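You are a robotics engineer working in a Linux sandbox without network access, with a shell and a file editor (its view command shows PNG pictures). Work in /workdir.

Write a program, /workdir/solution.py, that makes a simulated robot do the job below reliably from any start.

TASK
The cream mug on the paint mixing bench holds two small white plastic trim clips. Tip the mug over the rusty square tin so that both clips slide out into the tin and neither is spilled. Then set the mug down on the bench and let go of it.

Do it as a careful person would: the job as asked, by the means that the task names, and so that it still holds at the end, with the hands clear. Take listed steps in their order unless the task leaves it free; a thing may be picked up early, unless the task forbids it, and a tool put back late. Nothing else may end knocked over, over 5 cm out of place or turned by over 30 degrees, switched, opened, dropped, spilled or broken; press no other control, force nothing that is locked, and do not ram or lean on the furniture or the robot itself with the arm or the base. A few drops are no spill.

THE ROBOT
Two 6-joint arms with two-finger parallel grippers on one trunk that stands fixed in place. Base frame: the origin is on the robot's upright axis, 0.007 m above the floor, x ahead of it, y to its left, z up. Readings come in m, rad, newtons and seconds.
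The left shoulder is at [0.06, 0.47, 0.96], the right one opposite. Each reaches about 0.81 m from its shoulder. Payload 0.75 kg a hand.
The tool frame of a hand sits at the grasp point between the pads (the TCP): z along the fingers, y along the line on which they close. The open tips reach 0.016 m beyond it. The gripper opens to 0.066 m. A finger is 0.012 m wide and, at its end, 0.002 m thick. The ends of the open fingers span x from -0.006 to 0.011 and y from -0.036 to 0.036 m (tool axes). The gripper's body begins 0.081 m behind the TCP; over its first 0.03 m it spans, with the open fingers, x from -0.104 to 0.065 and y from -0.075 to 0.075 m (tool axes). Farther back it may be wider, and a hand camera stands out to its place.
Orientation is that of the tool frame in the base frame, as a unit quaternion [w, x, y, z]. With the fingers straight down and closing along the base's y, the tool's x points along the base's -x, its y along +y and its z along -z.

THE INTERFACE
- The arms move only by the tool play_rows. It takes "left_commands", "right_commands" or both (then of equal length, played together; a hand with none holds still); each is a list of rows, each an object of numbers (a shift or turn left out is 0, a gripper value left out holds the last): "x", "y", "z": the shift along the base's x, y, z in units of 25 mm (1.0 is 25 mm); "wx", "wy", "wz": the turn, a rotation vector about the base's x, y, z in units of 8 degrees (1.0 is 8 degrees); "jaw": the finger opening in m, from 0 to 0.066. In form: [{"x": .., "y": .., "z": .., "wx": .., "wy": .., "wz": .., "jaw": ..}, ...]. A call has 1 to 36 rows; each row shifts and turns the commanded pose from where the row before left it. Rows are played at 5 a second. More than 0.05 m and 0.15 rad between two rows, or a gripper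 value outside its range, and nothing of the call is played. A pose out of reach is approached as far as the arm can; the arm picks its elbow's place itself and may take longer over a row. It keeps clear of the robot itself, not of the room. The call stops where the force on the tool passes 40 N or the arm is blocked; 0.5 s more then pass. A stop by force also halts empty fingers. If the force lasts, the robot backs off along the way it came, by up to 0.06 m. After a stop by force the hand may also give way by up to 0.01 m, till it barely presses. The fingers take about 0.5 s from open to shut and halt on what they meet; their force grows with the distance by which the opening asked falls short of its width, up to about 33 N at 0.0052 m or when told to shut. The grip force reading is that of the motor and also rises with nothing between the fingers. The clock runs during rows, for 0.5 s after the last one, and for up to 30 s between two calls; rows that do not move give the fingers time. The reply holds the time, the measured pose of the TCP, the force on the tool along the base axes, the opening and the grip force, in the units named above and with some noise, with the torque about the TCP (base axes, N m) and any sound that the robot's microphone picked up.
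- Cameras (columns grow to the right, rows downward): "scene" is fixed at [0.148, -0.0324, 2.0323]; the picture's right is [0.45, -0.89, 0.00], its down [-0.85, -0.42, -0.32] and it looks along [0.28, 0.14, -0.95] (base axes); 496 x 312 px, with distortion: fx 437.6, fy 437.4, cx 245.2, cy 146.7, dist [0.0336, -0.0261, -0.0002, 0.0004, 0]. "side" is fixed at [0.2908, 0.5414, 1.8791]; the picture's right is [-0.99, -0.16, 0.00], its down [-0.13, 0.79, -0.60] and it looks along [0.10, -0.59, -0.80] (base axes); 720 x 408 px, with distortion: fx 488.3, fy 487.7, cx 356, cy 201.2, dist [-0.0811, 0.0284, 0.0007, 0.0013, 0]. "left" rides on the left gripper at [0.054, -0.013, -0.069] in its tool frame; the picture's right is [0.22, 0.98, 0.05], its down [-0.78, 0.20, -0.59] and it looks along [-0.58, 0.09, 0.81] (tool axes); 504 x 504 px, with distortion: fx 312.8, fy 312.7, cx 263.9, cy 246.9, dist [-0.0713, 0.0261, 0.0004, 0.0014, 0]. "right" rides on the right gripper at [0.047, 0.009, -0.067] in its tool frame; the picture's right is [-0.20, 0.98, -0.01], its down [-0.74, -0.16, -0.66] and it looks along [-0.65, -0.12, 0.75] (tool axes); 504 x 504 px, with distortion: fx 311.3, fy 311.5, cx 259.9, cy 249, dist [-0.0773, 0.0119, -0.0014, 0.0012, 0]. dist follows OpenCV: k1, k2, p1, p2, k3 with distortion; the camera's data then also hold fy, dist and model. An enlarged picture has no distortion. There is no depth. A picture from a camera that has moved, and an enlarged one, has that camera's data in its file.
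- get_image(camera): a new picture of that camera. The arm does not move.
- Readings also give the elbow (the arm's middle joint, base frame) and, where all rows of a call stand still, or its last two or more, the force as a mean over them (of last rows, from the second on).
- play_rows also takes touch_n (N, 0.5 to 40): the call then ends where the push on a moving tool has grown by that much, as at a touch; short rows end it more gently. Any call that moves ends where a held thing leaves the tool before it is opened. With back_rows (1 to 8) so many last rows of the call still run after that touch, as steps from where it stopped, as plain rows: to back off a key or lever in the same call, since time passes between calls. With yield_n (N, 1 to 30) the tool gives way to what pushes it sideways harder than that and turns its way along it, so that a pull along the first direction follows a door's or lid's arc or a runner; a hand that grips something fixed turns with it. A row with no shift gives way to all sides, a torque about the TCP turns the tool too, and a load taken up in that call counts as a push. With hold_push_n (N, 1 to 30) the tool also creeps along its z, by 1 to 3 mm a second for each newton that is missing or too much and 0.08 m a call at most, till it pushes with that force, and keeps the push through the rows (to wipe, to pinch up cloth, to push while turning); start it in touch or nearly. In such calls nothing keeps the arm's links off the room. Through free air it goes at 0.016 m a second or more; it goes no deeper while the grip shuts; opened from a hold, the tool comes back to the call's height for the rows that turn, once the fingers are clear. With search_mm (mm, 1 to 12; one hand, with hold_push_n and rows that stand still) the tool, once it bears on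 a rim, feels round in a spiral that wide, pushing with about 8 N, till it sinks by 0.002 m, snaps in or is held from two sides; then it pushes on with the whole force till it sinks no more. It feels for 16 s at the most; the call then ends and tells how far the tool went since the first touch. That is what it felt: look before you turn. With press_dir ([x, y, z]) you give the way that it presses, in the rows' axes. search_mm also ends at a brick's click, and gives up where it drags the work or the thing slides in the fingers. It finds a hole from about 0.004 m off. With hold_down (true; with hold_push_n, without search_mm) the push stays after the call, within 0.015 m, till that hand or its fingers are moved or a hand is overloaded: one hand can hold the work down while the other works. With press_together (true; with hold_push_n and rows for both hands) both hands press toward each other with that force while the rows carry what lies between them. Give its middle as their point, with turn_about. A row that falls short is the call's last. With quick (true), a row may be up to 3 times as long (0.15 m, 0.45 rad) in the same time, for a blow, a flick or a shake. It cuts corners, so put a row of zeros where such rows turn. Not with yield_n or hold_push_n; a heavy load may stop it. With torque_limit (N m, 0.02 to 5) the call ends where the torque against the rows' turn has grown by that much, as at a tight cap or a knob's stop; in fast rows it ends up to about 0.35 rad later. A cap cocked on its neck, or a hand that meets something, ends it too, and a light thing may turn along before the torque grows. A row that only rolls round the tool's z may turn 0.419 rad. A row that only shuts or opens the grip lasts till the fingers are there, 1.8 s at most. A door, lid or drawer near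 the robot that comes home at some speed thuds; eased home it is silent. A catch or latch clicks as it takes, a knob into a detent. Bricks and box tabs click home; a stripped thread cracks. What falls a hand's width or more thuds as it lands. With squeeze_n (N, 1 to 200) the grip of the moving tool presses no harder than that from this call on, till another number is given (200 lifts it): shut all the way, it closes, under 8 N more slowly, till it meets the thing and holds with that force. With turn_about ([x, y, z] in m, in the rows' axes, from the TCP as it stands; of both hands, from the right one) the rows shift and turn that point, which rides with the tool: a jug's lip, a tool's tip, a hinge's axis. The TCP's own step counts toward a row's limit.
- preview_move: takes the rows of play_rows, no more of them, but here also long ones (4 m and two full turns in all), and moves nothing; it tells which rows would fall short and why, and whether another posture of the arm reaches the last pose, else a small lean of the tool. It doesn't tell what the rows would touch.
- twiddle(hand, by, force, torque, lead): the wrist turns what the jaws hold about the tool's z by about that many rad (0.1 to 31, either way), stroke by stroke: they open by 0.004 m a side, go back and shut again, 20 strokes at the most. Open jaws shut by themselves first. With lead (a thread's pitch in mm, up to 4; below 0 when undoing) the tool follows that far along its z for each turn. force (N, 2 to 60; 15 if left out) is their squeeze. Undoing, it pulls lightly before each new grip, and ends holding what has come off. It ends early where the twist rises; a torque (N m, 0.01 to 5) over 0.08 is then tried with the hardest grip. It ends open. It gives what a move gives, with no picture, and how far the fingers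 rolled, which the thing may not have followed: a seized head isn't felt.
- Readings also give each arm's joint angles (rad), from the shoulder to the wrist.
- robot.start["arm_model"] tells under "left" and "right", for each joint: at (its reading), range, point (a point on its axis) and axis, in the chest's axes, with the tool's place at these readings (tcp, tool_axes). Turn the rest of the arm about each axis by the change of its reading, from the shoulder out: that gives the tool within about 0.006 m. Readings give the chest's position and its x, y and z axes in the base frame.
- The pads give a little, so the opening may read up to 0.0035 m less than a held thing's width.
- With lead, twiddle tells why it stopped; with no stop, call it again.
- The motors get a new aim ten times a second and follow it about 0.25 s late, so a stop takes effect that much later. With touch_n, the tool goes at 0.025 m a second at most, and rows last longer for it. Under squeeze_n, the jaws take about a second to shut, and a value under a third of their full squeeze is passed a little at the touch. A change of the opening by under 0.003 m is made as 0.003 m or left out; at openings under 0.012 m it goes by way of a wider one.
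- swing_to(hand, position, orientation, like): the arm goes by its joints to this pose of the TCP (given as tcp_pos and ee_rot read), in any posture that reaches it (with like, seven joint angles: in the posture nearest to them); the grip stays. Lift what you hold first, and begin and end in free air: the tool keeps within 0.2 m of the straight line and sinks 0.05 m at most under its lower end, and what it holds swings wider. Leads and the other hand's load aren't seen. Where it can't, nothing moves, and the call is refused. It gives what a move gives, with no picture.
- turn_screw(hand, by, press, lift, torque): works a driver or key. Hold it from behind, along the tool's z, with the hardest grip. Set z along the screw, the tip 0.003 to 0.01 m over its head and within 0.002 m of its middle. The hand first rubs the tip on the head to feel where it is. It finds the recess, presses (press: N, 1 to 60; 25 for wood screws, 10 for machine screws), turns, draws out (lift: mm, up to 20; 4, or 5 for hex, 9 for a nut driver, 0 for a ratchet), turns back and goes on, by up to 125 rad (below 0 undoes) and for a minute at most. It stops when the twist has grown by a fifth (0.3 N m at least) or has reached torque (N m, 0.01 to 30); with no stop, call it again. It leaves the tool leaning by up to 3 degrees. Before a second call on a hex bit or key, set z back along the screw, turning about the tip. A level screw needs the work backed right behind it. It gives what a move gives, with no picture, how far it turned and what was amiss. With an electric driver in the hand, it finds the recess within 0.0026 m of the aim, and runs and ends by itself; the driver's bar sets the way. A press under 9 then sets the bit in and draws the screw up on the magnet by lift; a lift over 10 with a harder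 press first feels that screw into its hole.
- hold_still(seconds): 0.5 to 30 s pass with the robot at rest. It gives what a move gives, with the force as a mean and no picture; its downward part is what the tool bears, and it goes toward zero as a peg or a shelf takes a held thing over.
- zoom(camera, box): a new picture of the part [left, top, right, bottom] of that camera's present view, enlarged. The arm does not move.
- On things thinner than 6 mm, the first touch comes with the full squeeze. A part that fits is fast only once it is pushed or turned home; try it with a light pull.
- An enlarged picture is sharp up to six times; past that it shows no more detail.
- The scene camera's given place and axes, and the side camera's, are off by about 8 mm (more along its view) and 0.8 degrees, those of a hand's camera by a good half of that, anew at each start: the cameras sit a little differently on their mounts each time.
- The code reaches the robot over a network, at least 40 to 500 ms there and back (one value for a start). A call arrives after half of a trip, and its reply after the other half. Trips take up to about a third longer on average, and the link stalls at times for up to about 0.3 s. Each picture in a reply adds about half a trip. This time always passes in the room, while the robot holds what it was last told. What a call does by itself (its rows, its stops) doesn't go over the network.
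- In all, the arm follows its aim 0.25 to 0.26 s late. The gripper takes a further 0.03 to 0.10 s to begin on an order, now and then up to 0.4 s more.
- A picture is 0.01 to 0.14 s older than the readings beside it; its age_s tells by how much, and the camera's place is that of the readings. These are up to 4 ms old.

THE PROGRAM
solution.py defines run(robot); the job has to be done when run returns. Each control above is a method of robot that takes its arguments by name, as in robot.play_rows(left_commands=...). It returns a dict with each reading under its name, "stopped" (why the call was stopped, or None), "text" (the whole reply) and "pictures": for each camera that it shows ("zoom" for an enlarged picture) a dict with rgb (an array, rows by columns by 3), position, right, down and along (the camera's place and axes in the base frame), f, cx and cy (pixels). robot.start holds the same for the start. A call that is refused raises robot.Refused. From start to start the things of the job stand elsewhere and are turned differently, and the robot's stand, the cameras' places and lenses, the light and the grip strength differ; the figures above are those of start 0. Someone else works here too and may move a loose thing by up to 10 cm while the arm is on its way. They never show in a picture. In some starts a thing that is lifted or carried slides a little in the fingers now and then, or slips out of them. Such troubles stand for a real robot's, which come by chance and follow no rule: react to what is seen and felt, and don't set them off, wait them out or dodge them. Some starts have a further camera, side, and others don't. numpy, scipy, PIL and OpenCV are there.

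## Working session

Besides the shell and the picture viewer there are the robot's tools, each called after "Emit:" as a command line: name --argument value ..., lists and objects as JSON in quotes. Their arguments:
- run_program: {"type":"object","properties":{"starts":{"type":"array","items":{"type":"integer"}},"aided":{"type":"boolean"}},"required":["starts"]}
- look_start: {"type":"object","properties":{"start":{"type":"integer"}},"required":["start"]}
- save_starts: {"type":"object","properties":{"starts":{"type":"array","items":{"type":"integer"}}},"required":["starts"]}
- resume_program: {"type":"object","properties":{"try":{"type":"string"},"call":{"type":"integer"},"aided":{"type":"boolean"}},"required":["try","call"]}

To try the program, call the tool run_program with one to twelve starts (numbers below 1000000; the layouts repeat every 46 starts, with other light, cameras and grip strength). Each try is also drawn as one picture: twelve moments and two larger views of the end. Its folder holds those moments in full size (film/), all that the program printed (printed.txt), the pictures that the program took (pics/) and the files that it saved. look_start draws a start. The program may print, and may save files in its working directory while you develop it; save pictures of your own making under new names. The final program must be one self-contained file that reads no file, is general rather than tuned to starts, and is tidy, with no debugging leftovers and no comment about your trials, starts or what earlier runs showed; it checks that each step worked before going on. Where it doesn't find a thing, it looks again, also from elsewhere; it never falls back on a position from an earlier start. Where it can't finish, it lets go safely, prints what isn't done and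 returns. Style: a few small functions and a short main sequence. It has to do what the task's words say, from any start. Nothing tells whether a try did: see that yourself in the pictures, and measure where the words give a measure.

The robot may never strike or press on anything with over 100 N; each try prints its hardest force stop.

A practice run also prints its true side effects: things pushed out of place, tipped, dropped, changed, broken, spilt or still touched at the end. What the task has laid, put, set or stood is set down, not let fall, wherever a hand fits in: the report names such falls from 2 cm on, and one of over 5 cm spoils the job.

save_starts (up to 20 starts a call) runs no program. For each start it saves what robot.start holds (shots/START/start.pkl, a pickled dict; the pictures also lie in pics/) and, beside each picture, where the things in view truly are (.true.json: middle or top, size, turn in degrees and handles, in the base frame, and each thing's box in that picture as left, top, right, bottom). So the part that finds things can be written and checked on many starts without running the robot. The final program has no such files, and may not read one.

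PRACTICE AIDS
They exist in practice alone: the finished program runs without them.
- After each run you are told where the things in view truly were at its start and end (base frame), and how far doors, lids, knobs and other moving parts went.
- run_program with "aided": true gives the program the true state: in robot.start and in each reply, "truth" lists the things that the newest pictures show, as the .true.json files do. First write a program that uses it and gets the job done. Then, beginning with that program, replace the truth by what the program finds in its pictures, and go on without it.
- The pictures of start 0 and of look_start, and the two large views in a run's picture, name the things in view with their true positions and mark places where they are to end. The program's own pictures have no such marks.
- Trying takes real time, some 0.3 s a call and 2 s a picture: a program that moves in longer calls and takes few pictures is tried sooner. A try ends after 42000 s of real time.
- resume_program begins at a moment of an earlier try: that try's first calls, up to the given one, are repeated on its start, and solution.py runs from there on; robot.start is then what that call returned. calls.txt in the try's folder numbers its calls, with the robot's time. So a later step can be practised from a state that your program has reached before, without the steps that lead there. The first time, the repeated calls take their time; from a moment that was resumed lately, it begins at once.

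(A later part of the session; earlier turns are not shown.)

View /workdir/runs/016_start17/film.png

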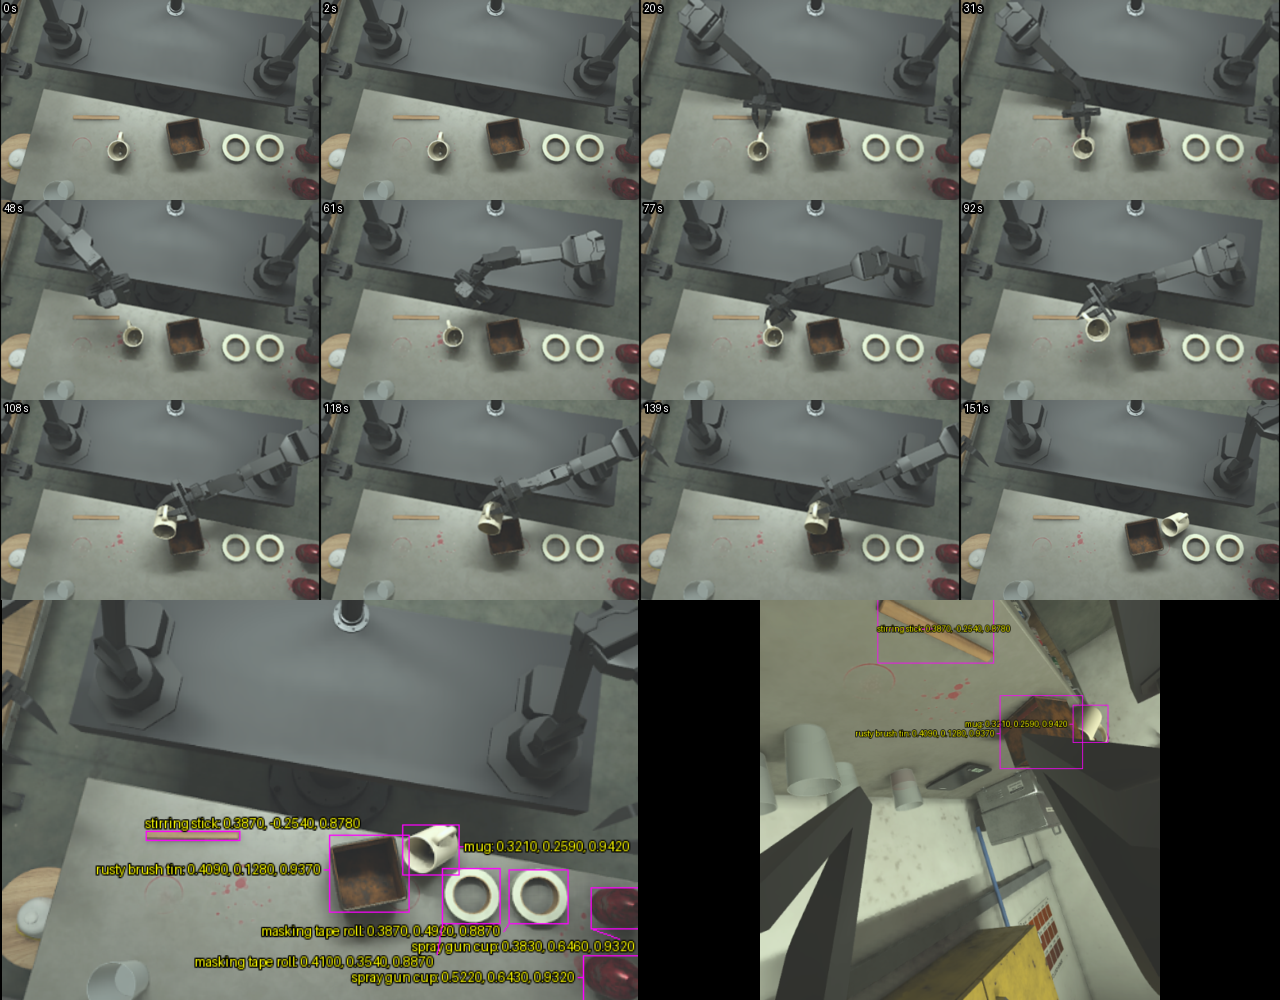

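```bash
cd /workdir && for s in 9 16 4 17; do echo == $s; grep -e 'fit.*locate mug' -e 'fit.*own' -e ' take ' -e 'retire 1' runs/016_start$s/log.txt | cut -c1-110 | sed 's/ w [0-9].*//' | awk -v s=$s '(s==9&&NR<18)||(s==16&&NR>42&&NR<75)||(s==4&&NR<50)||(s==17&&NR>20&&NR<45)'; done; cat dev/ov.py
```

```text
== 9
  fit 1 locate mug 0.46 464.0 -124.6 882.9 -17.1 0.0 0.0 | off 0.5 -2.0 2.8 -1.3 0.0 0.0
  fit 2 locate mug 0.45 464.0 -124.7 883.6 -17.0 0.0 0.0 | off 0.1 -0.1 0.7 -0.9 0.0 0.0
2.4 r take 1 300.3 -469.8 1158.2 153.3 89.7 153.5
7.7 r take 13 355.5 -177.1 1073.9 58.7 49.7 0.1
  fit 5 find_own_fingers fingers 0.78 350.5 -173.0 1068.0 58.7 49.7 0.1 | off 5.0 6.4 -3.1 -0.0 0.0 0.0
  fit 6 locate mug 0.58 468.8 -117.5 896.7 -18.4 1.5 3.1 | off 2.5 8.4 13.1 -1.3 1.5 3.1
  fit 7 locate mug 0.59 468.6 -117.4 896.8 -18.3 1.7 3.2 | off -0.3 0.0 0.1 -0.9 0.2 0.1
13.0 r take 8 372.7 -144.5 975.8 58.7 19.4 1.9
  fit 8 find_own_fingers fingers 0.72 372.6 -144.6 975.9 58.7 19.4 1.9 | off -0.2 -0.0 0.0 -0.0 0.0 0.0
  fit 9 locate mug 0.52 479.2 -136.1 886.4 -5.9 -0.6 2.5 | off 16.3 -15.0 -9.1 12.5 -1.6 -1.1
  fit 10 locate mug 0.54 477.2 -137.5 886.5 -84.5 1.5 -0.3 | off 1.2 -2.1 0.2 0.4 -0.8 -1.4
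24.7 r retire 11 299.2 -466.3 1159.7 135.2 89.8 134.8
  fit 12 locate mug 0.46 463.9 -124.6 882.6 -17.1 0.0 0.0 | off 0.6 -1.8 2.1 -0.9 0.0 0.0
  fit 13 locate mug 0.45 464.0 -124.6 883.1 -17.1 0.0 0.0 | off 0.0 -0.0 0.5 -0.0 0.0 0.0
27.1 r take 1 299.5 -470.4 1159.2 -146.5 89.6 -146.1
32.4 r take 13 357.4 -176.5 1072.0 59.0 50.3 0.6
  fit 16 find_own_fingers fingers 0.78 357.5 -176.4 1071.8 59.0 50.3 0.6 | off 0.3 -0.0 -0.0 0.0 0.0 0.0
== 16
  fit 34 locate mug 0.62 491.7 -89.3 875.1 8.2 -4.1 2.9 | off 0.0 0.0 -0.0 -0.0 -0.0 0.0
169.9 l take 8 399.3 -54.7 957.3 -65.2 23.0 5.9
170.8 l take 1 398.0 -52.6 951.7 -65.1 22.7 5.6
  fit 35 find_own_fingers fingers 0.71 398.0 -52.6 951.7 -65.1 22.7 5.6 | off -0.0 0.0 -0.0 0.0 0.0 -0.0
  fit 36 locate mug 0.60 466.7 -115.1 885.0 -0.4 -3.0 2.0 | off -27.7 -21.4 13.0 -8.7 0.7 -1.5
  fit 37 locate mug 0.60 468.3 -116.2 885.3 -1.2 -4.4 1.2 | off 1.6 -1.1 0.2 -0.7 -1.5 -0.9
185.8 l retire 19 300.9 465.3 1158.9 179.7 89.2 -179.7
  fit 39 locate mug 0.50 487.9 -100.0 879.5 6.6 0.0 0.0 | off 1.2 1.2 3.0 8.0 0.0 0.0
  fit 40 locate mug 0.49 487.9 -99.9 879.8 6.7 0.0 0.0 | off 0.0 0.1 0.3 0.1 0.0 0.0
189.1 l take 1 301.1 471.3 1159.2 161.7 89.3 161.5
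196.3 l take 21 381.0 -18.9 1062.1 -69.3 50.2 -0.6
  fit 43 find_own_fingers fingers 0.82 381.0 -18.9 1062.1 -69.3 50.2 -0.6 | off 0.0 -0.0 0.0 -0.0 0.0 0.0
  fit 44 locate mug 0.60 491.2 -90.0 876.1 8.1 -4.4 2.8 | off 4.4 9.4 -3.7 1.4 -4.4 2.8
  fit 45 locate mug 0.60 491.2 -90.0 876.2 8.0 -4.5 2.8 | off 0.1 0.0 0.0 -0.0 -0.1 0.0
202.7 l take 8 397.6 -55.1 958.0 -65.4 22.5 6.5
203.6 l take 1 396.5 -53.4 950.5 -65.4 22.4 6.1
  fit 46 find_own_fingers fingers 0.73 396.5 -53.4 950.5 -65.4 22.4 6.1 | off -0.0 0.0 -0.0 -0.0 0.0 0.0
  fit 47 locate mug 0.61 466.9 -116.0 885.2 -1.5 -3.8 1.8 | off -26.9 -21.8 12.3 -9.5 0.2 -1.7
  fit 48 locate mug 0.61 466.6 -115.8 885.2 -1.1 -3.5 1.8 | off -0.3 0.2 0.0 -0.6 0.3 0.0
218.7 l retire 19 302.2 463.7 1158.3 167.4 88.9 167.5
  fit 50 locate mug 0.48 487.9 -100.0 879.5 6.6 0.0 0.0 | off 1.2 1.0 2.9 8.4 0.0 0.0
  fit 51 locate mug 0.48 488.0 -100.0 880.2 6.5 0.0 0.0 | off 0.2 0.0 0.6 -0.1 0.0 0.0
221.9 l take 1 302.1 472.6 1159.5 -179.9 89.2 179.9
229.1 l take 21 378.9 -17.7 1061.9 -69.5 49.9 -0.6
  fit 54 find_own_fingers fingers 0.82 378.9 -17.7 1061.9 -69.5 49.9 -0.6 | off 0.0 -0.0 0.0 -0.0 0.0 0.0
  fit 55 locate mug 0.61 490.3 -89.6 875.3 8.1 -4.0 2.6 | off 3.5 10.1 -4.9 1.6 -4.0 2.6
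  fit 56 locate mug 0.60 490.4 -89.5 875.4 8.1 -4.1 2.6 | off 0.1 0.1 0.1 0.0 -0.1 0.0
235.3 l take 8 396.9 -52.8 958.0 -65.7 22.8 6.1
236.2 l take 1 395.7 -52.1 951.4 -65.5 22.7 5.5
  fit 57 find_own_fingers fingers 0.72 395.8 -52.3 951.4 -65.5 22.7 5.5 | off 0.2 0.0 0.1 0.0 0.0 -0.0
  fit 58 locate mug 0.61 466.0 -114.8 884.3 -0.4 -3.1 2.4 | off -27.0 -21.1 11.9 -8.6 0.6 -0.8
  fit 59 locate mug 0.61 466.0 -114.8 884.3 -0.5 -3.1 2.3 | off -0.0 0.0 -0.0 -0.1 -0.0 -0.1
== 4
  fit 1 locate mug 0.53 456.0 -112.3 873.9 11.2 0.0 0.0 | off -0.7 0.6 -3.8 -0.8 0.0 0.0
  fit 2 locate mug 0.52 455.9 -112.1 873.2 11.2 0.0 0.0 | off -0.0 0.3 -0.6 -0.0 0.0 0.0
4.1 l take 1 299.8 469.6 1157.3 158.3 89.4 158.1
11.9 l take 22 358.4 -37.7 1053.1 -72.1 51.0 -0.6
  fit 5 find_own_fingers fingers 0.77 357.8 -42.8 1053.1 -72.1 51.0 -0.6 | off 3.0 -2.2 3.6 0.0 0.0 -0.0
  fit 6 locate mug 0.61 464.3 -125.7 869.4 15.6 0.0 -0.4 | off 5.6 -15.0 -3.9 4.4 0.0 -0.4
  fit 7 locate mug 0.61 464.3 -125.7 869.4 15.5 -0.0 -0.4 | off 0.0 0.0 0.0 1.0 -0.0 0.0
19.1 l take 8 377.0 -94.0 953.6 -67.4 21.2 1.1
20.1 l take 1 376.3 -93.1 949.3 -67.1 20.9 0.6
  fit 8 find_own_fingers fingers 0.75 376.4 -93.4 949.2 -67.1 20.9 0.6 | off 0.3 0.0 0.0 0.0 0.0 0.0
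  fit 9 locate mug 0.60 476.5 -134.8 889.1 9.3 -2.5 -3.6 | off 9.4 -12.2 19.7 -6.3 -2.5 -3.2
  fit 10 locate mug 0.60 477.3 -135.6 889.6 9.9 -2.8 -4.6 | off 0.6 -0.9 0.3 0.6 -0.4 -1.0
27.3 l take 3 394.0 -113.5 946.2 -72.3 17.9 1.9
28.4 l take 1 396.1 -117.2 951.8 -72.9 17.5 1.8
  fit 11 locate mug 0.53 474.0 -137.3 884.8 6.0 -1.8 -5.3 | off -3.8 -0.8 -4.7 -3.8 1.3 -0.9
  fit 12 locate mug 0.54 474.0 -137.3 884.7 6.2 -1.8 -5.3 | off -0.0 0.0 -0.0 1.2 0.0 0.0
30.6 l take 1 399.0 -113.7 952.9 -75.7 16.2 1.5
31.7 l take 1 397.0 -111.7 948.8 -75.9 16.1 1.6
  fit 13 locate mug 0.51 475.5 -140.2 887.0 8.9 -0.8 -6.0 | off 1.3 -3.2 2.0 2.8 0.7 -0.6
  fit 14 locate mug 0.50 475.7 -142.5 887.2 23.4 1.8 -7.8 | off -0.7 -2.2 -0.1 1.7 1.1 -1.8
48.1 l retire 19 300.6 468.0 1158.0 -161.8 89.6 -161.3
  fit 16 locate mug 0.53 456.0 -112.3 873.8 11.2 0.0 0.0 | off -0.4 0.7 -4.1 -0.6 0.0 0.0
  fit 17 locate mug 0.53 455.8 -112.0 873.1 11.2 0.0 0.0 | off -0.1 0.3 -0.7 -0.0 0.0 0.0
52.4 l take 1 299.9 471.3 1158.2 158.3 89.4 158.1
60.2 l take 22 357.9 -38.6 1053.9 -71.8 50.6 -0.6
  fit 20 find_own_fingers fingers 0.79 357.9 -38.6 1053.9 -71.8 50.6 -0.6 | off -0.0 0.0 0.0 0.0 0.0 -0.0
  fit 21 locate mug 0.60 463.8 -125.1 869.1 15.5 0.3 -0.5 | off 5.2 -14.4 -4.0 4.3 0.3 -0.5
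  fit 22 locate mug 0.60 463.8 -125.1 869.1 15.5 0.3 -0.4 | off 0.0 0.0 0.0 -0.0 -0.0 0.1
67.4 l take 8 376.9 -94.2 953.7 -67.5 21.0 0.4
68.5 l take 1 375.4 -92.3 949.7 -67.4 20.8 0.2
  fit 23 find_own_fingers fingers 0.75 375.4 -92.4 949.7 -67.4 20.8 0.2 | off 0.1 -0.0 0.0 -0.0 0.0 0.0
  fit 24 locate mug 0.60 476.2 -134.8 889.1 10.7 -1.3 -3.2 | off 9.3 -12.8 19.9 -4.8 -1.6 -2.8
  fit 25 locate mug 0.61 476.4 -135.0 889.2 10.5 -1.5 -3.6 | off 0.2 -0.3 0.1 -0.1 -0.2 -0.4
74.8 l take 3 394.6 -114.5 946.8 -72.1 19.2 0.5
76.1 l take 2 396.5 -118.8 953.7 -72.3 18.9 0.5
  fit 26 locate mug 0.56 475.5 -142.9 884.2 15.4 1.3 -7.0 | off -2.5 -7.3 -5.4 5.0 2.5 -3.3
  fit 27 locate mug 0.53 475.2 -142.8 884.1 17.7 1.9 -6.5 | off -0.2 0.3 -0.0 -0.6 0.4 0.4
78.7 l take 3 400.1 -129.3 950.5 -66.2 16.1 -2.3
79.8 l take 1 396.9 -131.3 950.6 -65.9 15.9 -2.6
  fit 28 locate mug 0.47 478.4 -134.7 887.4 10.1 -2.3 -3.6 | off 5.5 6.3 4.1 -8.1 -3.3 3.2
  fit 29 locate mug 0.48 478.4 -134.7 887.4 10.3 -2.2 -3.6 | off -0.0 -0.0 -0.0 0.2 0.1 -0.0
82.5 l take 3 399.1 -119.7 937.3 -72.0 19.0 1.3
83.8 l take 2 397.2 -117.6 944.5 -72.5 19.3 1.2
84.9 l take 1 397.4 -116.0 946.5 -72.6 19.8 1.0
86.1 l take 1 397.8 -115.7 947.7 -72.7 20.3 0.9
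87.2 l take 1 398.9 -117.2 951.2 -72.8 20.2 0.9
  fit 30 locate mug 0.54 473.1 -137.6 883.0 14.4 0.6 -3.6 | off -5.9 -1.7 -4.2 4.2 2.5 0.2
  fit 31 locate mug 0.51 472.6 -137.3 882.9 14.8 1.0 -3.3 | off -0.5 0.4 -0.1 1.4 0.4 0.3
90.2 l take 5 409.9 -159.8 964.2 -68.5 16.9 -0.2
== 17
  fit 15 locate mug 0.47 442.2 -64.1 869.4 32.6 0.0 0.0 | off -0.6 0.5 -2.0 0.9 0.0 0.0
53.9 l take 1 300.0 469.4 1157.8 180.0 89.7 180.0
61.0 l take 21 308.6 -39.7 1051.4 -28.5 50.5 0.8
  fit 18 find_own_fingers fingers 0.74 304.6 -42.3 1050.7 -28.5 50.5 0.8 | off -0.9 -4.2 -2.2 0.0 0.0 -0.0
  fit 19 locate mug 0.57 443.9 -63.0 872.7 30.7 -1.1 0.6 | off 2.0 -0.0 3.2 -1.9 -1.1 0.6
  fit 20 locate mug 0.57 443.9 -63.0 872.6 30.7 -1.2 0.6 | off 0.0 0.0 -0.0 0.0 -0.0 0.0
66.3 l take 8 334.9 -74.0 953.9 -31.4 21.9 1.0
  fit 21 find_own_fingers fingers 0.66 335.0 -74.0 954.0 -31.4 21.9 1.0 | off 0.0 0.0 0.1 0.0 0.0 -0.0
  fit 22 locate mug 0.63 447.9 -61.7 874.7 31.9 -0.6 0.9 | off 4.1 -0.9 2.0 1.2 0.6 0.3
  fit 23 locate mug 0.63 447.7 -61.7 874.7 31.9 -0.6 1.0 | off -0.1 0.1 -0.0 -0.0 0.0 0.1
70.8 l take 3 363.1 -83.3 939.6 -29.8 22.7 1.4
71.6 l take 1 364.7 -86.4 942.7 -29.8 22.7 1.4
  fit 24 locate mug 0.58 451.1 -62.5 875.4 32.8 -3.2 -0.2 | off 2.5 -2.5 0.7 1.0 -2.6 -1.1
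  fit 25 locate mug 0.58 451.2 -62.7 875.6 30.7 -3.7 -0.5 | off -0.0 -0.1 0.2 -1.1 -0.5 -0.4
73.0 l take 1 366.2 -88.1 942.8 -30.3 19.8 2.5
73.8 l take 1 364.5 -86.2 938.7 -30.4 19.7 2.5
  fit 26 locate mug 0.59 453.2 -62.1 877.4 30.1 -6.5 -1.3 | off 2.1 -0.6 1.6 -0.6 -2.8 -0.9
  fit 27 locate mug 0.59 453.2 -62.1 877.4 30.1 -6.5 -1.4 | off 0.0 -0.0 0.0 0.0 -0.0 -0.0
75.2 l take 1 361.3 -84.4 934.7 -29.9 17.9 5.5
  fit 28 locate mug 0.60 453.6 -61.7 878.4 29.9 -7.5 -1.7 | off 0.6 0.2 1.0 -0.2 -1.0 -0.4
  fit 29 locate mug 0.59 454.0 -61.7 878.6 29.9 -7.9 -1.9 | off 0.4 -0.2 0.1 -0.0 -0.4 -0.2
77.4 l take 5 394.0 -100.4 916.9 -30.0 16.7 6.9
78.4 l take 2 397.0 -104.1 922.6 -30.2 16.5 6.7
109.3 l retire 10 342.8 38.8 1143.0 -55.1 12.6 -0.4
"""python3 dev/ov.py out.png ncols rundir:idx ...   overlay of logged fits"""
import sys,pickle,cv2,numpy as np
sys.path.insert(0,'dev')
from main import *
_c={}
def load(run,i):
    if run not in _c: _c[run]=pickle.load(open(f'runs/{run}/data.pkl','rb'))
    d=_c[run][i]; pic=dict(d['pic']); pic['rgb']=cv2.imdecode(pic['rgb'],1)
    v=View(pic); v.pose=d['pose']; v.free=np.unpackbits(d['free'])[:v.light.size].reshape(v.light.shape).astype(np.float32)
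    return v,d
def draw(v,thing,pose,text='',size=600,gain=1.0):
    im=np.clip(v.picture['rgb'][...,::-1].astype(np.float32)*gain,0,255).astype(np.uint8); k=size/max(im.shape[:2])
    im=cv2.resize(im,None,fx=k,fy=k,interpolation=cv2.INTER_CUBIC); out=np.zeros((size,size,3),np.uint8); out[:im.shape[0],:im.shape[1]]=im[:size,:size]
    if thing is not None:
        pts,_=thing.outline((inv(pose)@v.pose)[:3,3])
        for p in v.pixels(place(pose,pts)): cv2.circle(out,(int((p.real+.5)*k),int((p.imag+.5)*k)),1,(0,0,255),-1)
    cv2.putText(out,text,(4,16),0,0.5,(0,255,255),1); return out
def grid(ims,n):
    ims=ims+[np.zeros_like(ims[0])]*(-len(ims)%n); return np.vstack([np.hstack(ims[i:i+n]) for i in range(0,len(ims),n)])
if __name__=='__main__':
    ims=[]; n=int(sys.argv[2])
    for a in sys.argv[3:]:
        run,ids=a.split(':')
        for i in ids.split(','):
            v,d=load(run,int(i)); ims.append(draw(v,{'mug':MUG,'tin':TIN}.get(d['thing']),d['found'],f"{run}:{i} {d['who']} {d['score']:.2f}",size=min(600,1600//n)))
    cv2.imwrite(sys.argv[1],grid(ims,n))
```

```bash
cd /workdir && python3 dev/ov.py view/a.png 4 016_start9:7,9,10 016_start16:34,37 016_start4:22,25,27,29,31 016_start17:23,29
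```

```text
(no output)
```

View /workdir/view/a.png

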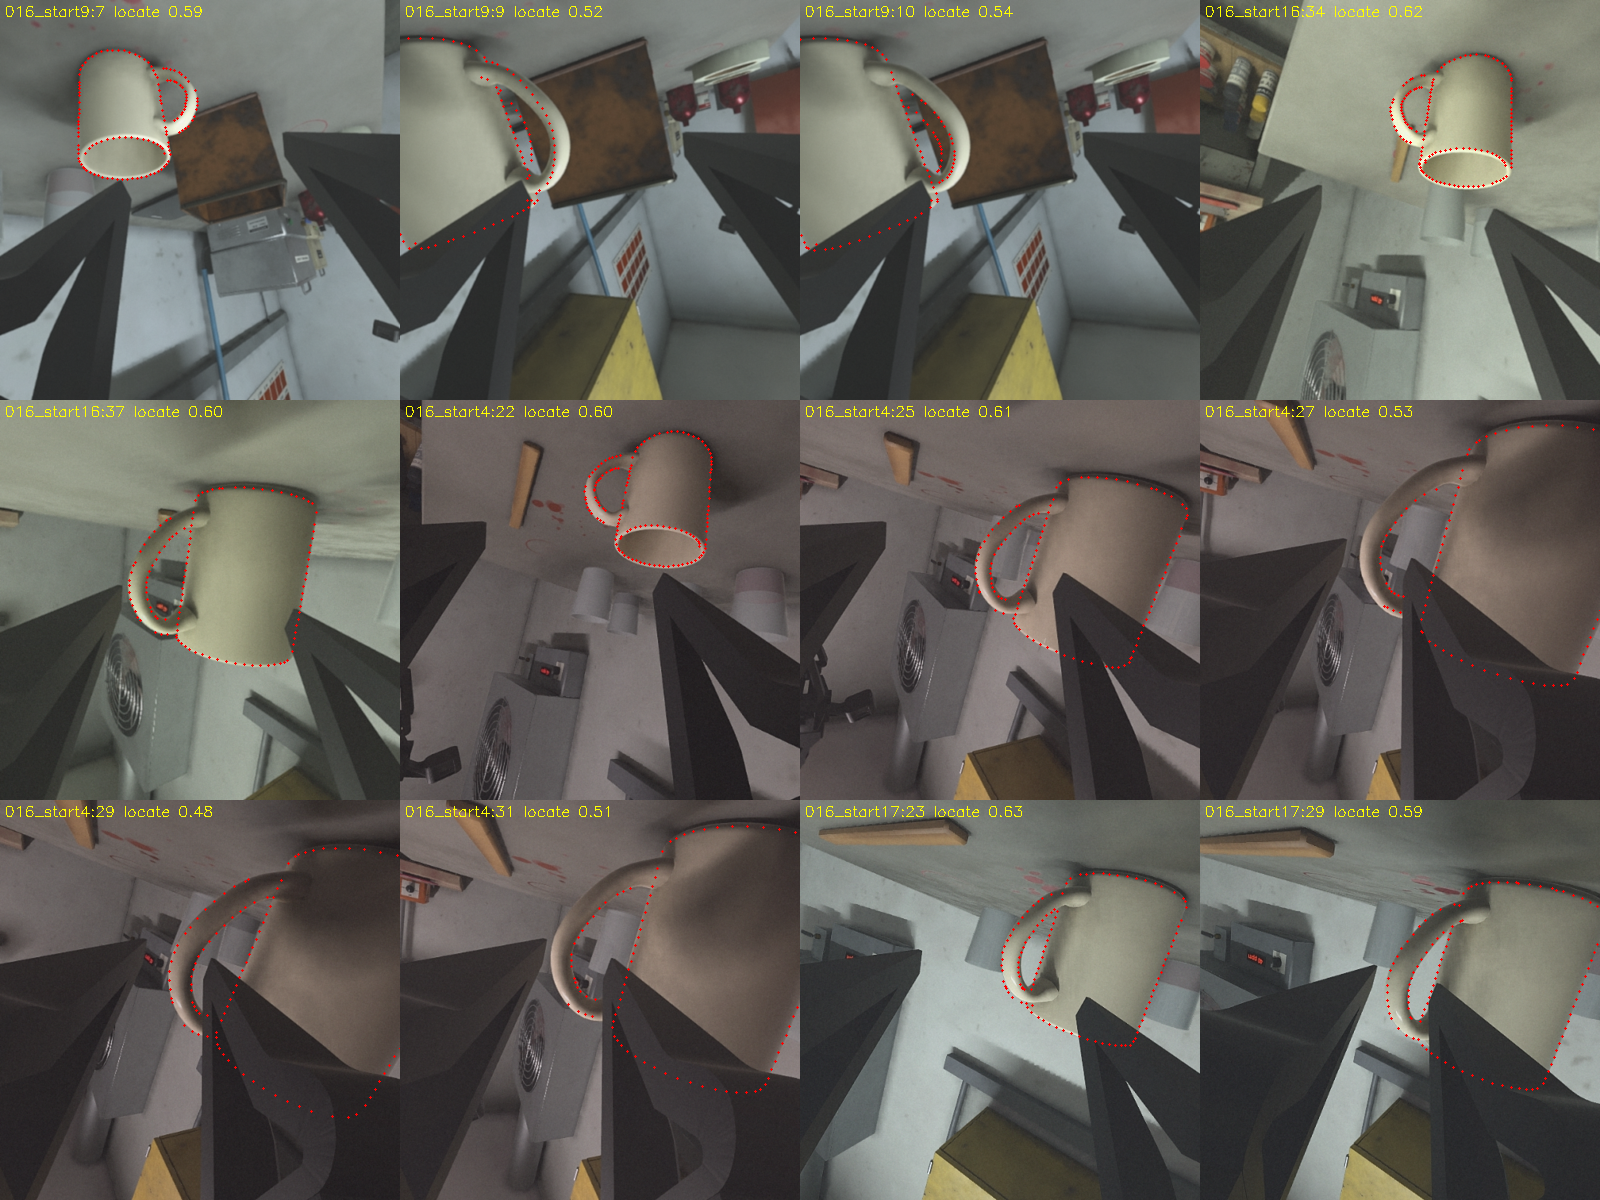

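```bash
cd /workdir && awk '$1>84 && $1<105 && $1+0>0' runs/016_start4/log.txt | cut -c1-100; for s in 4 12 14 15 16 0; do echo == $s; grep -v -e '^  ' runs/016_start$s/log.txt | grep -B5 -A5 'jaw.* w [0-9.]*/[1-3][0-9] ' | tail -n 11 | cut -c1-130 | sed 's/st [0-9.inf]* //'; done
```

```text
84.9 l take 1 397.4 -116.0 946.5 -72.6 19.8 1.0 w 24.0/0 F 11 st 0.880 j-124  
86.1 l take 1 397.8 -115.7 947.7 -72.7 20.3 0.9 w 24.0/0 F 8 st 0.880 j-122  
87.2 l take 1 398.9 -117.2 951.2 -72.8 20.2 0.9 w 24.0/0 F 7 st 0.880 j-119  
90.2 l take 5 409.9 -159.8 964.2 -68.5 16.9 -0.2 w 23.8/0 F 18 st inf j-117  
92.3 l take 6 411.0 -163.6 940.3 -68.1 16.8 -0.0 w 24.0/0 F 8 st inf j-131  
93.4 l take 1 411.3 -163.1 939.9 -67.9 16.3 -0.0 w 24.0/0 F 6 st inf j-133  
94.5 l take 1 410.3 -161.4 935.2 -67.9 16.5 -0.0 w 24.0/0 F 7 st 0.881 j-136  
95.6 l take 1 408.7 -161.6 933.6 -67.8 16.5 -0.2 w 24.0/0 F 10 st 0.880 j-138  
96.7 l take 1 408.2 -161.6 932.7 -68.0 17.0 -0.4 w 24.0/0 F 18 st inf j-135  
97.8 l take 1 408.5 -162.1 934.1 -68.1 17.3 -0.5 w 24.0/0 F 16 st inf j-132  
98.9 l take 1 408.4 -162.0 933.6 -68.1 17.5 -0.4 w 24.0/0 F 14 st inf j-131  
100.2 l take 1 409.2 -163.2 936.4 -68.1 17.6 -0.5 w 24.0/0 F 12 st inf j-127  
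103.5 l jaw 8 410.7 -163.2 937.9 -68.1 17.7 -0.4 w 0.0/21 F 3 st inf j-125  
== 4
219.9 l take 2 395.1 -117.6 949.1 -73.4 15.6 3.9 w 24.0/0 F 7 j-140  
221.0 l take 1 393.6 -118.0 946.1 -73.4 15.5 3.9 w 24.0/0 F 6 j-141  
224.1 l take 5 403.8 -151.8 928.1 -73.8 14.4 5.8 w 24.0/0 F 21 j-139  
225.3 l take 2 405.0 -155.4 932.6 -74.2 14.4 5.7 w 24.0/0 F 21 j-136  
226.4 l take 1 405.9 -156.1 933.9 -74.2 14.5 5.8 w 24.0/0 F 20 j-135  
229.1 l jaw 8 406.0 -156.8 935.2 -74.3 14.7 7.4 w 10.4/24 F 17 j-135  
231.8 l pour 6 405.0 -148.5 987.0 -80.5 -3.2 -2.6 w 7.2/28 F 19 j-140  
233.4 l pour 4 403.2 -145.6 1000.4 -80.6 -2.9 -3.2 w 7.2/28 F 27 j-138  
234.7 l pour 2 402.1 -144.4 1010.5 -80.7 -2.8 -3.2 w 15.6/2 F 23 j-137  
237.4 l pour 9 400.3 -141.1 1129.3 -81.0 -4.1 -0.7 w 7.0/29 F 12 j-118  
238.9 l pour 2 396.3 -135.4 1144.1 -81.0 -4.9 -0.2 w 7.0/28 F 29 j-118  
== 12
35.9 l take 1 410.8 -119.4 924.8 -78.3 18.4 4.6 w 24.1/0 F 10 j-125 ([0.467, -0.113, 0.928], 178.0, 0) 
37.0 l take 2 412.1 -119.1 925.2 -78.5 18.8 4.3 w 24.1/0 F 9 j-123 ([0.467, -0.113, 0.928], 178.0, 0) 
38.0 l take 2 412.5 -119.9 926.5 -78.5 19.2 4.2 w 24.1/0 F 7 j-121 ([0.467, -0.113, 0.928], 178.0, 0) 
38.9 l take 1 412.5 -119.7 925.7 -78.4 19.4 4.1 w 24.1/0 F 9 j-120 ([0.467, -0.113, 0.928], 178.0, 0) 
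39.8 l take 1 412.2 -119.3 930.3 -78.5 19.3 4.1 w 24.1/0 F 12 j-119 ([0.467, -0.113, 0.928], 178.0, 0) 
47.3 l jaw 8 414.3 -118.7 936.4 -78.0 19.2 5.7 w 9.4/25 F 4 j-120 ([0.469, -0.112, 0.93], 178.0, 3) 
49.5 l pour 7 408.6 -110.5 1018.4 -87.6 -5.3 -1.9 w 7.6/33 F 18 j-132 ([0.463, -0.1, 1.0], -176.0, 16) 
50.5 l pour 2 409.4 -110.1 1014.3 -87.6 -6.2 -1.5 w 7.6/33 F 4 j-133 ([0.464, -0.099, 0.996], -176.0, 16) 
52.8 l pour 8 414.9 -112.3 1094.8 -88.5 -3.0 -2.2 w 7.6/33 F 12 j-113 ([0.469, -0.102, 1.078], -176.0, 15) 
54.7 l pour 6 411.5 -108.6 1132.1 -88.5 -3.0 -2.2 w 7.6/33 F 12 j-106 ([0.466, -0.098, 1.115], -176.0, 15) 
57.8 l aim 12 545.4 137.4 1165.1 -66.5 -5.9 0.4 w 7.6/33 F 22 j-117 ([0.592, 0.169, 1.15], -155.0, 15) 
== 14
15.5 r take 9 392.2 -180.9 956.3 60.1 20.4 -8.4 w 66.0/0 F 7 j-156 ([0.465, -0.142, 0.926], 172.0, 0) 
19.7 r jaw 8 392.3 -181.5 954.8 60.1 20.4 -8.0 w 24.0/0 F 4 j-155 ([0.465, -0.142, 0.926], 172.0, 0) 
20.8 r take 2 385.2 -162.7 931.6 64.6 23.2 -8.7 w 24.0/0 F 10 j-155 ([0.465, -0.142, 0.926], 172.0, 0) 
21.8 r take 1 386.1 -160.6 932.5 64.9 23.3 -8.7 w 24.0/0 F 10 j-155 ([0.465, -0.142, 0.926], 172.0, 0) 
24.4 r take 5 404.0 -123.9 917.1 64.1 21.7 -10.5 w 24.0/0 F 12 j-162 ([0.465, -0.142, 0.926], 172.0, 0) 
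27.4 r jaw 8 405.8 -122.3 918.8 63.7 21.3 -12.6 w 10.6/33 F 8 j-165 ([0.467, -0.143, 0.927], 171.0, 1) 
29.7 r pour 8 394.6 -132.5 989.1 77.0 -4.0 2.5 w 6.8/33 F 11 j-151 ([0.452, -0.164, 0.974], 163.0, 30) 
32.3 r pour 9 404.7 -130.6 1104.2 76.9 -4.3 2.1 w 5.6/33 F 13 j-130 ([0.457, -0.164, 1.088], 162.0, 30) 
33.6 r pour 3 399.9 -133.2 1121.2 76.8 -4.5 1.7 w 5.6/32 F 13 j-128 ([0.452, -0.166, 1.105], 162.0, 29) 
36.7 r aim 11 364.8 129.0 1137.0 73.5 -5.0 -1.9 w 5.2/33 F 19 j-147 ([0.419, 0.093, 1.121], 160.0, 28) 
40.9 r pour 5 368.1 128.1 1122.6 73.1 -0.4 21.8 w 5.2/33 F 12 j-116 ([0.409, 0.096, 1.091], 157.0, 50) 
== 15
114.9 l jaw 8 448.4 -16.1 955.8 -60.9 19.4 3.2 w 24.0/0 F 4 j-149 ([0.524, -0.056, 0.931], -175.0, 0) 
116.2 l take 2 451.2 -31.7 942.6 -65.8 23.0 3.0 w 24.0/0 F 16 j-128 ([0.524, -0.056, 0.931], -175.0, 0) 
117.3 l take 1 454.9 -33.3 943.5 -65.9 23.1 3.3 w 24.0/0 F 15 j-126 ([0.524, -0.056, 0.931], -175.0, 0) 
120.3 l take 5 474.1 -65.8 928.0 -65.1 21.8 3.3 w 24.0/0 F 16 j-124 ([0.524, -0.056, 0.931], -175.0, 0) 
121.5 l take 1 471.8 -68.9 928.8 -65.1 21.8 3.3 w 24.0/0 F 12 j-124 ([0.524, -0.056, 0.931], -175.0, 0) 
129.2 l jaw 8 473.3 -69.2 931.4 -64.9 21.2 4.8 w 9.8/28 F 7 j-126 ([0.524, -0.056, 0.932], -173.0, 2) 
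131.5 l pour 7 465.6 -59.4 999.7 -75.6 -3.7 -2.4 w 7.2/21 F 9 j-140 ([0.513, -0.025, 0.986], -155.0, 14) 
134.1 l pour 9 472.7 -63.0 1097.7 -75.7 -3.0 -1.5 w 6.8/19 F 13 j-123 ([0.518, -0.03, 1.083], -157.0, 17) 
136.0 l pour 5 469.3 -59.3 1132.2 -75.5 -3.1 -1.5 w 6.6/19 F 12 j-116 ([0.514, -0.026, 1.117], -157.0, 17) 
139.0 l aim 10 559.7 156.8 1151.2 -64.7 -6.0 -0.0 w 6.6/18 F 22 j-119 ([0.598, 0.197, 1.137], -146.0, 17) 
140.2 l aim 2 555.9 155.4 1143.5 -64.6 -6.3 0.3 w 6.6/19 F 17 j-122 ([0.595, 0.196, 1.13], -146.0, 16) 
== 16
274.1 l take 2 379.7 -61.8 957.2 -76.0 23.7 4.3 w 66.1/0 F 15 j-121 ([0.467, -0.099, 0.934], -174.0, 0) 
277.7 l jaw 8 380.3 -61.6 957.7 -76.2 23.6 4.6 w 24.1/0 F 12 j-121 ([0.467, -0.099, 0.934], -174.0, 0) 
278.8 l take 2 387.4 -82.4 946.4 -75.2 21.3 5.6 w 24.1/0 F 18 j-130 ([0.467, -0.099, 0.934], -174.0, 0) 
279.7 l take 1 386.2 -86.1 944.0 -75.2 21.2 5.5 w 24.1/0 F 17 j-130 ([0.467, -0.099, 0.934], -174.0, 0) 
282.3 l take 5 397.4 -127.8 928.5 -75.6 19.8 6.5 w 24.1/0 F 19 j-127 ([0.467, -0.099, 0.934], -174.0, 0) 
284.9 l jaw 8 398.9 -128.6 929.5 -75.4 19.6 7.6 w 9.5/20 F 16 j-128 ([0.466, -0.099, 0.934], -173.0, 0) 
287.0 l pour 7 392.6 -120.2 997.4 -83.1 -4.3 -2.0 w 7.3/14 F 4 j-141 ([0.46, -0.074, 0.986], -157.0, 15) 
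288.1 l pour 2 394.6 -118.5 996.3 -83.2 -4.1 -2.3 w 7.3/14 F 14 j-141 ([0.462, -0.072, 0.985], -157.0, 15) 
289.2 l pour 2 395.3 -116.3 990.7 -83.0 -3.0 -3.1 w 7.3/14 F 27 j-140 ([0.463, -0.069, 0.979], -157.0, 15) 
290.6 l pour 3 395.5 -116.0 1001.2 -83.0 -2.4 -3.4 w 7.3/14 F 13 j-137 ([0.462, -0.069, 0.99], -157.0, 16) 
291.9 l pour 3 394.5 -115.3 1008.4 -83.4 -4.5 -0.1 w 7.3/14 F 10 j-142 ([0.462, -0.069, 0.999], -158.0, 14) 
== 0
161.3 l take 5 404.3 -99.7 919.9 -33.0 15.3 5.3 w 24.1/0 F 17 j120 ([0.447, -0.061, 0.92], -141.0, 0) 
162.4 l take 2 408.1 -101.5 920.4 -33.1 15.4 5.4 w 24.1/0 F 17 j119 ([0.447, -0.061, 0.92], -141.0, 0) 
163.3 l take 1 408.4 -101.3 919.8 -33.0 15.7 5.7 w 24.1/0 F 15 j119 ([0.447, -0.061, 0.92], -141.0, 0) 
164.2 l take 1 409.6 -101.8 920.9 -32.9 15.7 5.7 w 24.1/0 F 14 j118 ([0.447, -0.061, 0.92], -141.0, 0) 
165.2 l take 1 409.7 -101.8 921.1 -32.9 15.7 5.7 w 24.1/0 F 1 j118 ([0.447, -0.061, 0.92], -141.0, 0) 
172.6 l jaw 8 410.0 -101.8 921.4 -33.0 15.6 7.7 w 9.5/30 F 3 j116 ([0.447, -0.061, 0.92], -141.0, 0) 
174.5 l pour 6 398.8 -100.5 971.9 -43.7 -1.9 -2.0 w 6.7/21 F 23 j157 ([0.424, -0.048, 0.955], -125.0, 15) 
176.0 l pour 4 399.2 -96.3 999.8 -43.9 -2.4 -2.3 w 6.7/20 F 22 j156 ([0.425, -0.044, 0.983], -125.0, 15) 
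178.5 l pour 9 403.0 -100.1 1117.9 -43.5 -4.7 0.4 w 5.6/33 F 12 j137 ([0.431, -0.052, 1.1], -131.0, 21) 
180.1 l aim 10 419.3 -26.3 1133.4 -52.4 -5.1 -0.4 w 5.6/33 F 20 j176 ([0.453, 0.017, 1.116], -141.0, 22) 
181.0 l aim 13 418.4 -24.5 1132.9 -52.5 -5.1 -0.3 w 5.6/33 F 20 j176 ([0.452, 0.02, 1.116], -141.0, 22) 
```

```bash
cd /workdir && for s in 12 14 15; do echo == $s; grep -v -e '^  ' runs/016_start$s/log.txt | awk '/set_down/{f=1} f' | head -n -3 | cut -c1-130 | sed 's/st [0-9.inf]* //; s/\.[0-9] / /g' | tail -n 14; done; grep -v '^  ' runs/016_start4/log.txt | awk '/set_down/{f=1} f' | cut -c1-150| sed 's/st [0-9.inf]* //; s/\.[0-9] / /g' | tail -n 14
```

```text
== 12
93 l sink 2 412 -153 983 -77 10 7 w 7.6/33 F 23 j-127 ([0.466, -0.129, 0.975], -164.0, 7) 
94 l sink 2 412 -157 971 -77 13 9 w 7.6/34 F 22 j-123 ([0.466, -0.134, 0.965], -164.0, 9) 
96 l sink 1 412 -159 959 -77 14 10 w 7.6/33 F 22 j-121 ([0.466, -0.135, 0.954], -164.0, 10) 
97 l sink 1 413 -161 950 -77 15 10 w 7.6/33 F 20 j-121 ([0.467, -0.137, 0.945], -164.0, 11) 
98 l sink 1 412 -162 946 -77 15 10 w 7.6/33 F 16 j-121 ([0.466, -0.138, 0.942], -164.0, 11) 
98 l sink 1 413 -162 943 -76 15 10 w 7.6/34 F 15 j-122 ([0.467, -0.138, 0.939], -164.0, 11) 
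99 l sink 1 413 -162 938 -76 15 10 w 7.6/33 F 15 j-124 ([0.468, -0.138, 0.934], -164.0, 11) 
102 l jaw 8 414 -164 942 -76 15 11 w 14.0/0 F 3 j-124 ([0.467, -0.14, 0.928], -145.0, 0) 
105 l jaw 8 413 -164 942 -76 15 11 w 22.3/0 F 1 j-124 ([0.468, -0.14, 0.928], -146.0, 0) 
107 l set_down 5 412 -144 916 -77 23 -0 w 25.2/0 F 20 j-98 ([0.462, -0.147, 0.929], -165.0, 9) 
108 l set_down 3 411 -142 917 -77 24 -1 w 25.2/0 F 13 j-93 ([0.47, -0.145, 0.928], -157.0, 0) 
109 l set_down 3 412 -143 927 -77 24 -1 w 25.2/0 F 8 j-87 ([0.47, -0.145, 0.928], -157.0, 0) 
112 l jaw 8 412 -143 927 -77 24 -1 w 25.2/0 F 10 j-87 ([0.47, -0.145, 0.928], -157.0, 0) 
114 l retire 7 398 -82 975 -77 23 -0 w 25.2/0 F 22 j-100 ([0.47, -0.145, 0.928], -157.0, 0) 
== 14
76 r sink 3 407 -102 979 67 1 -6 w 4.4/34 F 10 j-164 ([0.459, -0.149, 0.972], 153.0, 21) 
78 r sink 2 415 -97 968 67 4 -11 w 4.4/33 F 12 j-167 ([0.467, -0.145, 0.965], 152.0, 18) 
79 r sink 1 418 -94 957 67 6 -13 w 4.4/33 F 12 j-169 ([0.47, -0.142, 0.957], 152.0, 16) 
80 r sink 1 418 -92 952 67 7 -14 w 4.4/33 F 12 j-170 ([0.471, -0.14, 0.953], 152.0, 16) 
81 r sink 1 421 -91 948 67 7 -14 w 4.4/33 F 13 j-171 ([0.473, -0.139, 0.95], 152.0, 15) 
81 r sink 1 421 -91 944 67 8 -15 w 4.4/33 F 12 j-171 ([0.474, -0.139, 0.946], 152.0, 15) 
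84 r jaw 8 422 -90 944 67 8 -16 w 14.2/0 F 9 j-173 ([0.476, -0.134, 0.938], 157.0, 20) 
86 r set_down 3 413 -83 923 66 16 -15 w 14.4/1 F 9 j-169 ([0.472, -0.126, 0.926], 143.0, 0) 
87 r set_down 3 410 -79 928 66 17 -15 w 14.4/0 F 12 j-167 ([0.468, -0.119, 0.926], 140.0, 0) 
89 r jaw 8 409 -78 930 67 17 -15 w 24.0/0 F 11 j-167 ([0.47, -0.116, 0.926], 136.0, 0) 
91 r set_down 6 408 -96 924 66 21 -0 w 24.2/0 F 15 j-149 ([0.471, -0.118, 0.926], 138.0, 0) 
93 r set_down 2 406 -100 921 66 20 -1 w 24.2/0 F 11 j-151 ([0.471, -0.118, 0.926], 138.0, 0) 
95 r jaw 8 406 -100 921 66 20 -1 w 24.2/0 F 11 j-151 ([0.471, -0.118, 0.926], 138.0, 0) 
97 r retire 7 379 -163 952 66 20 -1 w 24.2/0 F 13 j-145 ([0.471, -0.118, 0.926], 138.0, 0) 
== 15
179 l sink 2 480 -96 985 -67 8 11 w 5.8/29 F 21 j-147 ([0.523, -0.057, 0.985], -148.0, 12) 
181 l sink 2 482 -100 973 -67 10 13 w 5.8/29 F 20 j-145 ([0.525, -0.061, 0.976], -148.0, 13) 
182 l sink 1 483 -102 961 -67 12 14 w 5.8/29 F 20 j-144 ([0.526, -0.063, 0.964], -149.0, 14) 
183 l sink 1 483 -104 956 -67 12 15 w 5.8/29 F 20 j-143 ([0.527, -0.065, 0.96], -149.0, 14) 
184 l sink 1 483 -105 952 -67 12 15 w 5.8/29 F 19 j-144 ([0.527, -0.066, 0.957], -149.0, 14) 
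185 l sink 1 483 -105 951 -66 12 15 w 5.8/29 F 10 j-146 ([0.527, -0.067, 0.956], -148.0, 14) 
186 l sink 1 483 -106 947 -67 13 15 w 5.8/29 F 12 j-146 ([0.526, -0.067, 0.952], -148.0, 14) 
189 l jaw 8 483 -105 946 -66 13 15 w 14.8/1 F 6 j-145 ([0.527, -0.076, 0.939], -159.0, 12) 
190 l set_down 1 479 -108 941 -67 15 16 w 14.4/0 F 15 j-139 ([0.524, -0.078, 0.936], -154.0, 8) 
194 l jaw 8 477 -110 941 -67 15 16 w 24.4/0 F 3 j-140 ([0.529, -0.085, 0.931], -142.0, 0) 
196 l set_down 7 477 -89 913 -66 23 -0 w 24.4/0 F 21 j-105 ([0.529, -0.085, 0.931], -142.0, 0) 
198 l set_down 4 477 -87 928 -66 23 -0 w 24.4/0 F 19 j-100 ([0.529, -0.085, 0.931], -142.0, 0) 
201 l jaw 8 477 -87 928 -66 23 -0 w 24.4/0 F 19 j-100 ([0.529, -0.085, 0.931], -142.0, 0) 
203 l retire 7 450 -27 972 -66 23 -0 w 24.4/0 F 19 j-110 ([0.529, -0.085, 0.931], -142.0, 0) 
293 l sink 1 427 -176 971 -72 4 14 w 6.2/28 F 23 j-155  
297 l jaw 8 429 -175 968 -71 4 15 w 15.2/8 F 16 j-155  
299 l set_down 3 425 -180 966 -72 7 14 w 14.4/3 F 11 j-148  STOP stopped in row 2 (left hand): the held thing left the tool; th
301 l set_down 3 419 -184 963 -72 7 15 w 13.6/0 F 3 j-150  STOP stopped in row 3 (left hand): the held thing left the tool; the
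303 l set_down 4 412 -189 952 -72 15 14 w 14.4/3 F 19 j-114  
306 l jaw 8 410 -191 952 -72 15 15 w 24.0/0 F 13 j-114  
308 l set_down 7 407 -172 913 -71 23 0 w 24.4/0 F 24 j-83  
310 l set_down 4 409 -170 926 -71 24 -0 w 24.4/0 F 6 j-71  
311 l set_down 2 410 -171 933 -71 24 -0 w 24.2/0 F 8 j-66  
314 l jaw 8 410 -171 934 -71 24 -0 w 24.2/0 F 7 j-66  
316 l retire 7 389 -110 981 -71 23 0 w 24.4/0 F 20 j-94  
318 l retire 7 322 -0 1095 -72 60 -0 w 24.4/0 F 9 j-14  
322 l jaw 8 321 -0 1096 -72 60 -0 w 66.0/0 F 7 j-14  
326 l retire 19 298 471 1179 19 88 20 w 66.0/0 F 15 j-1  
```

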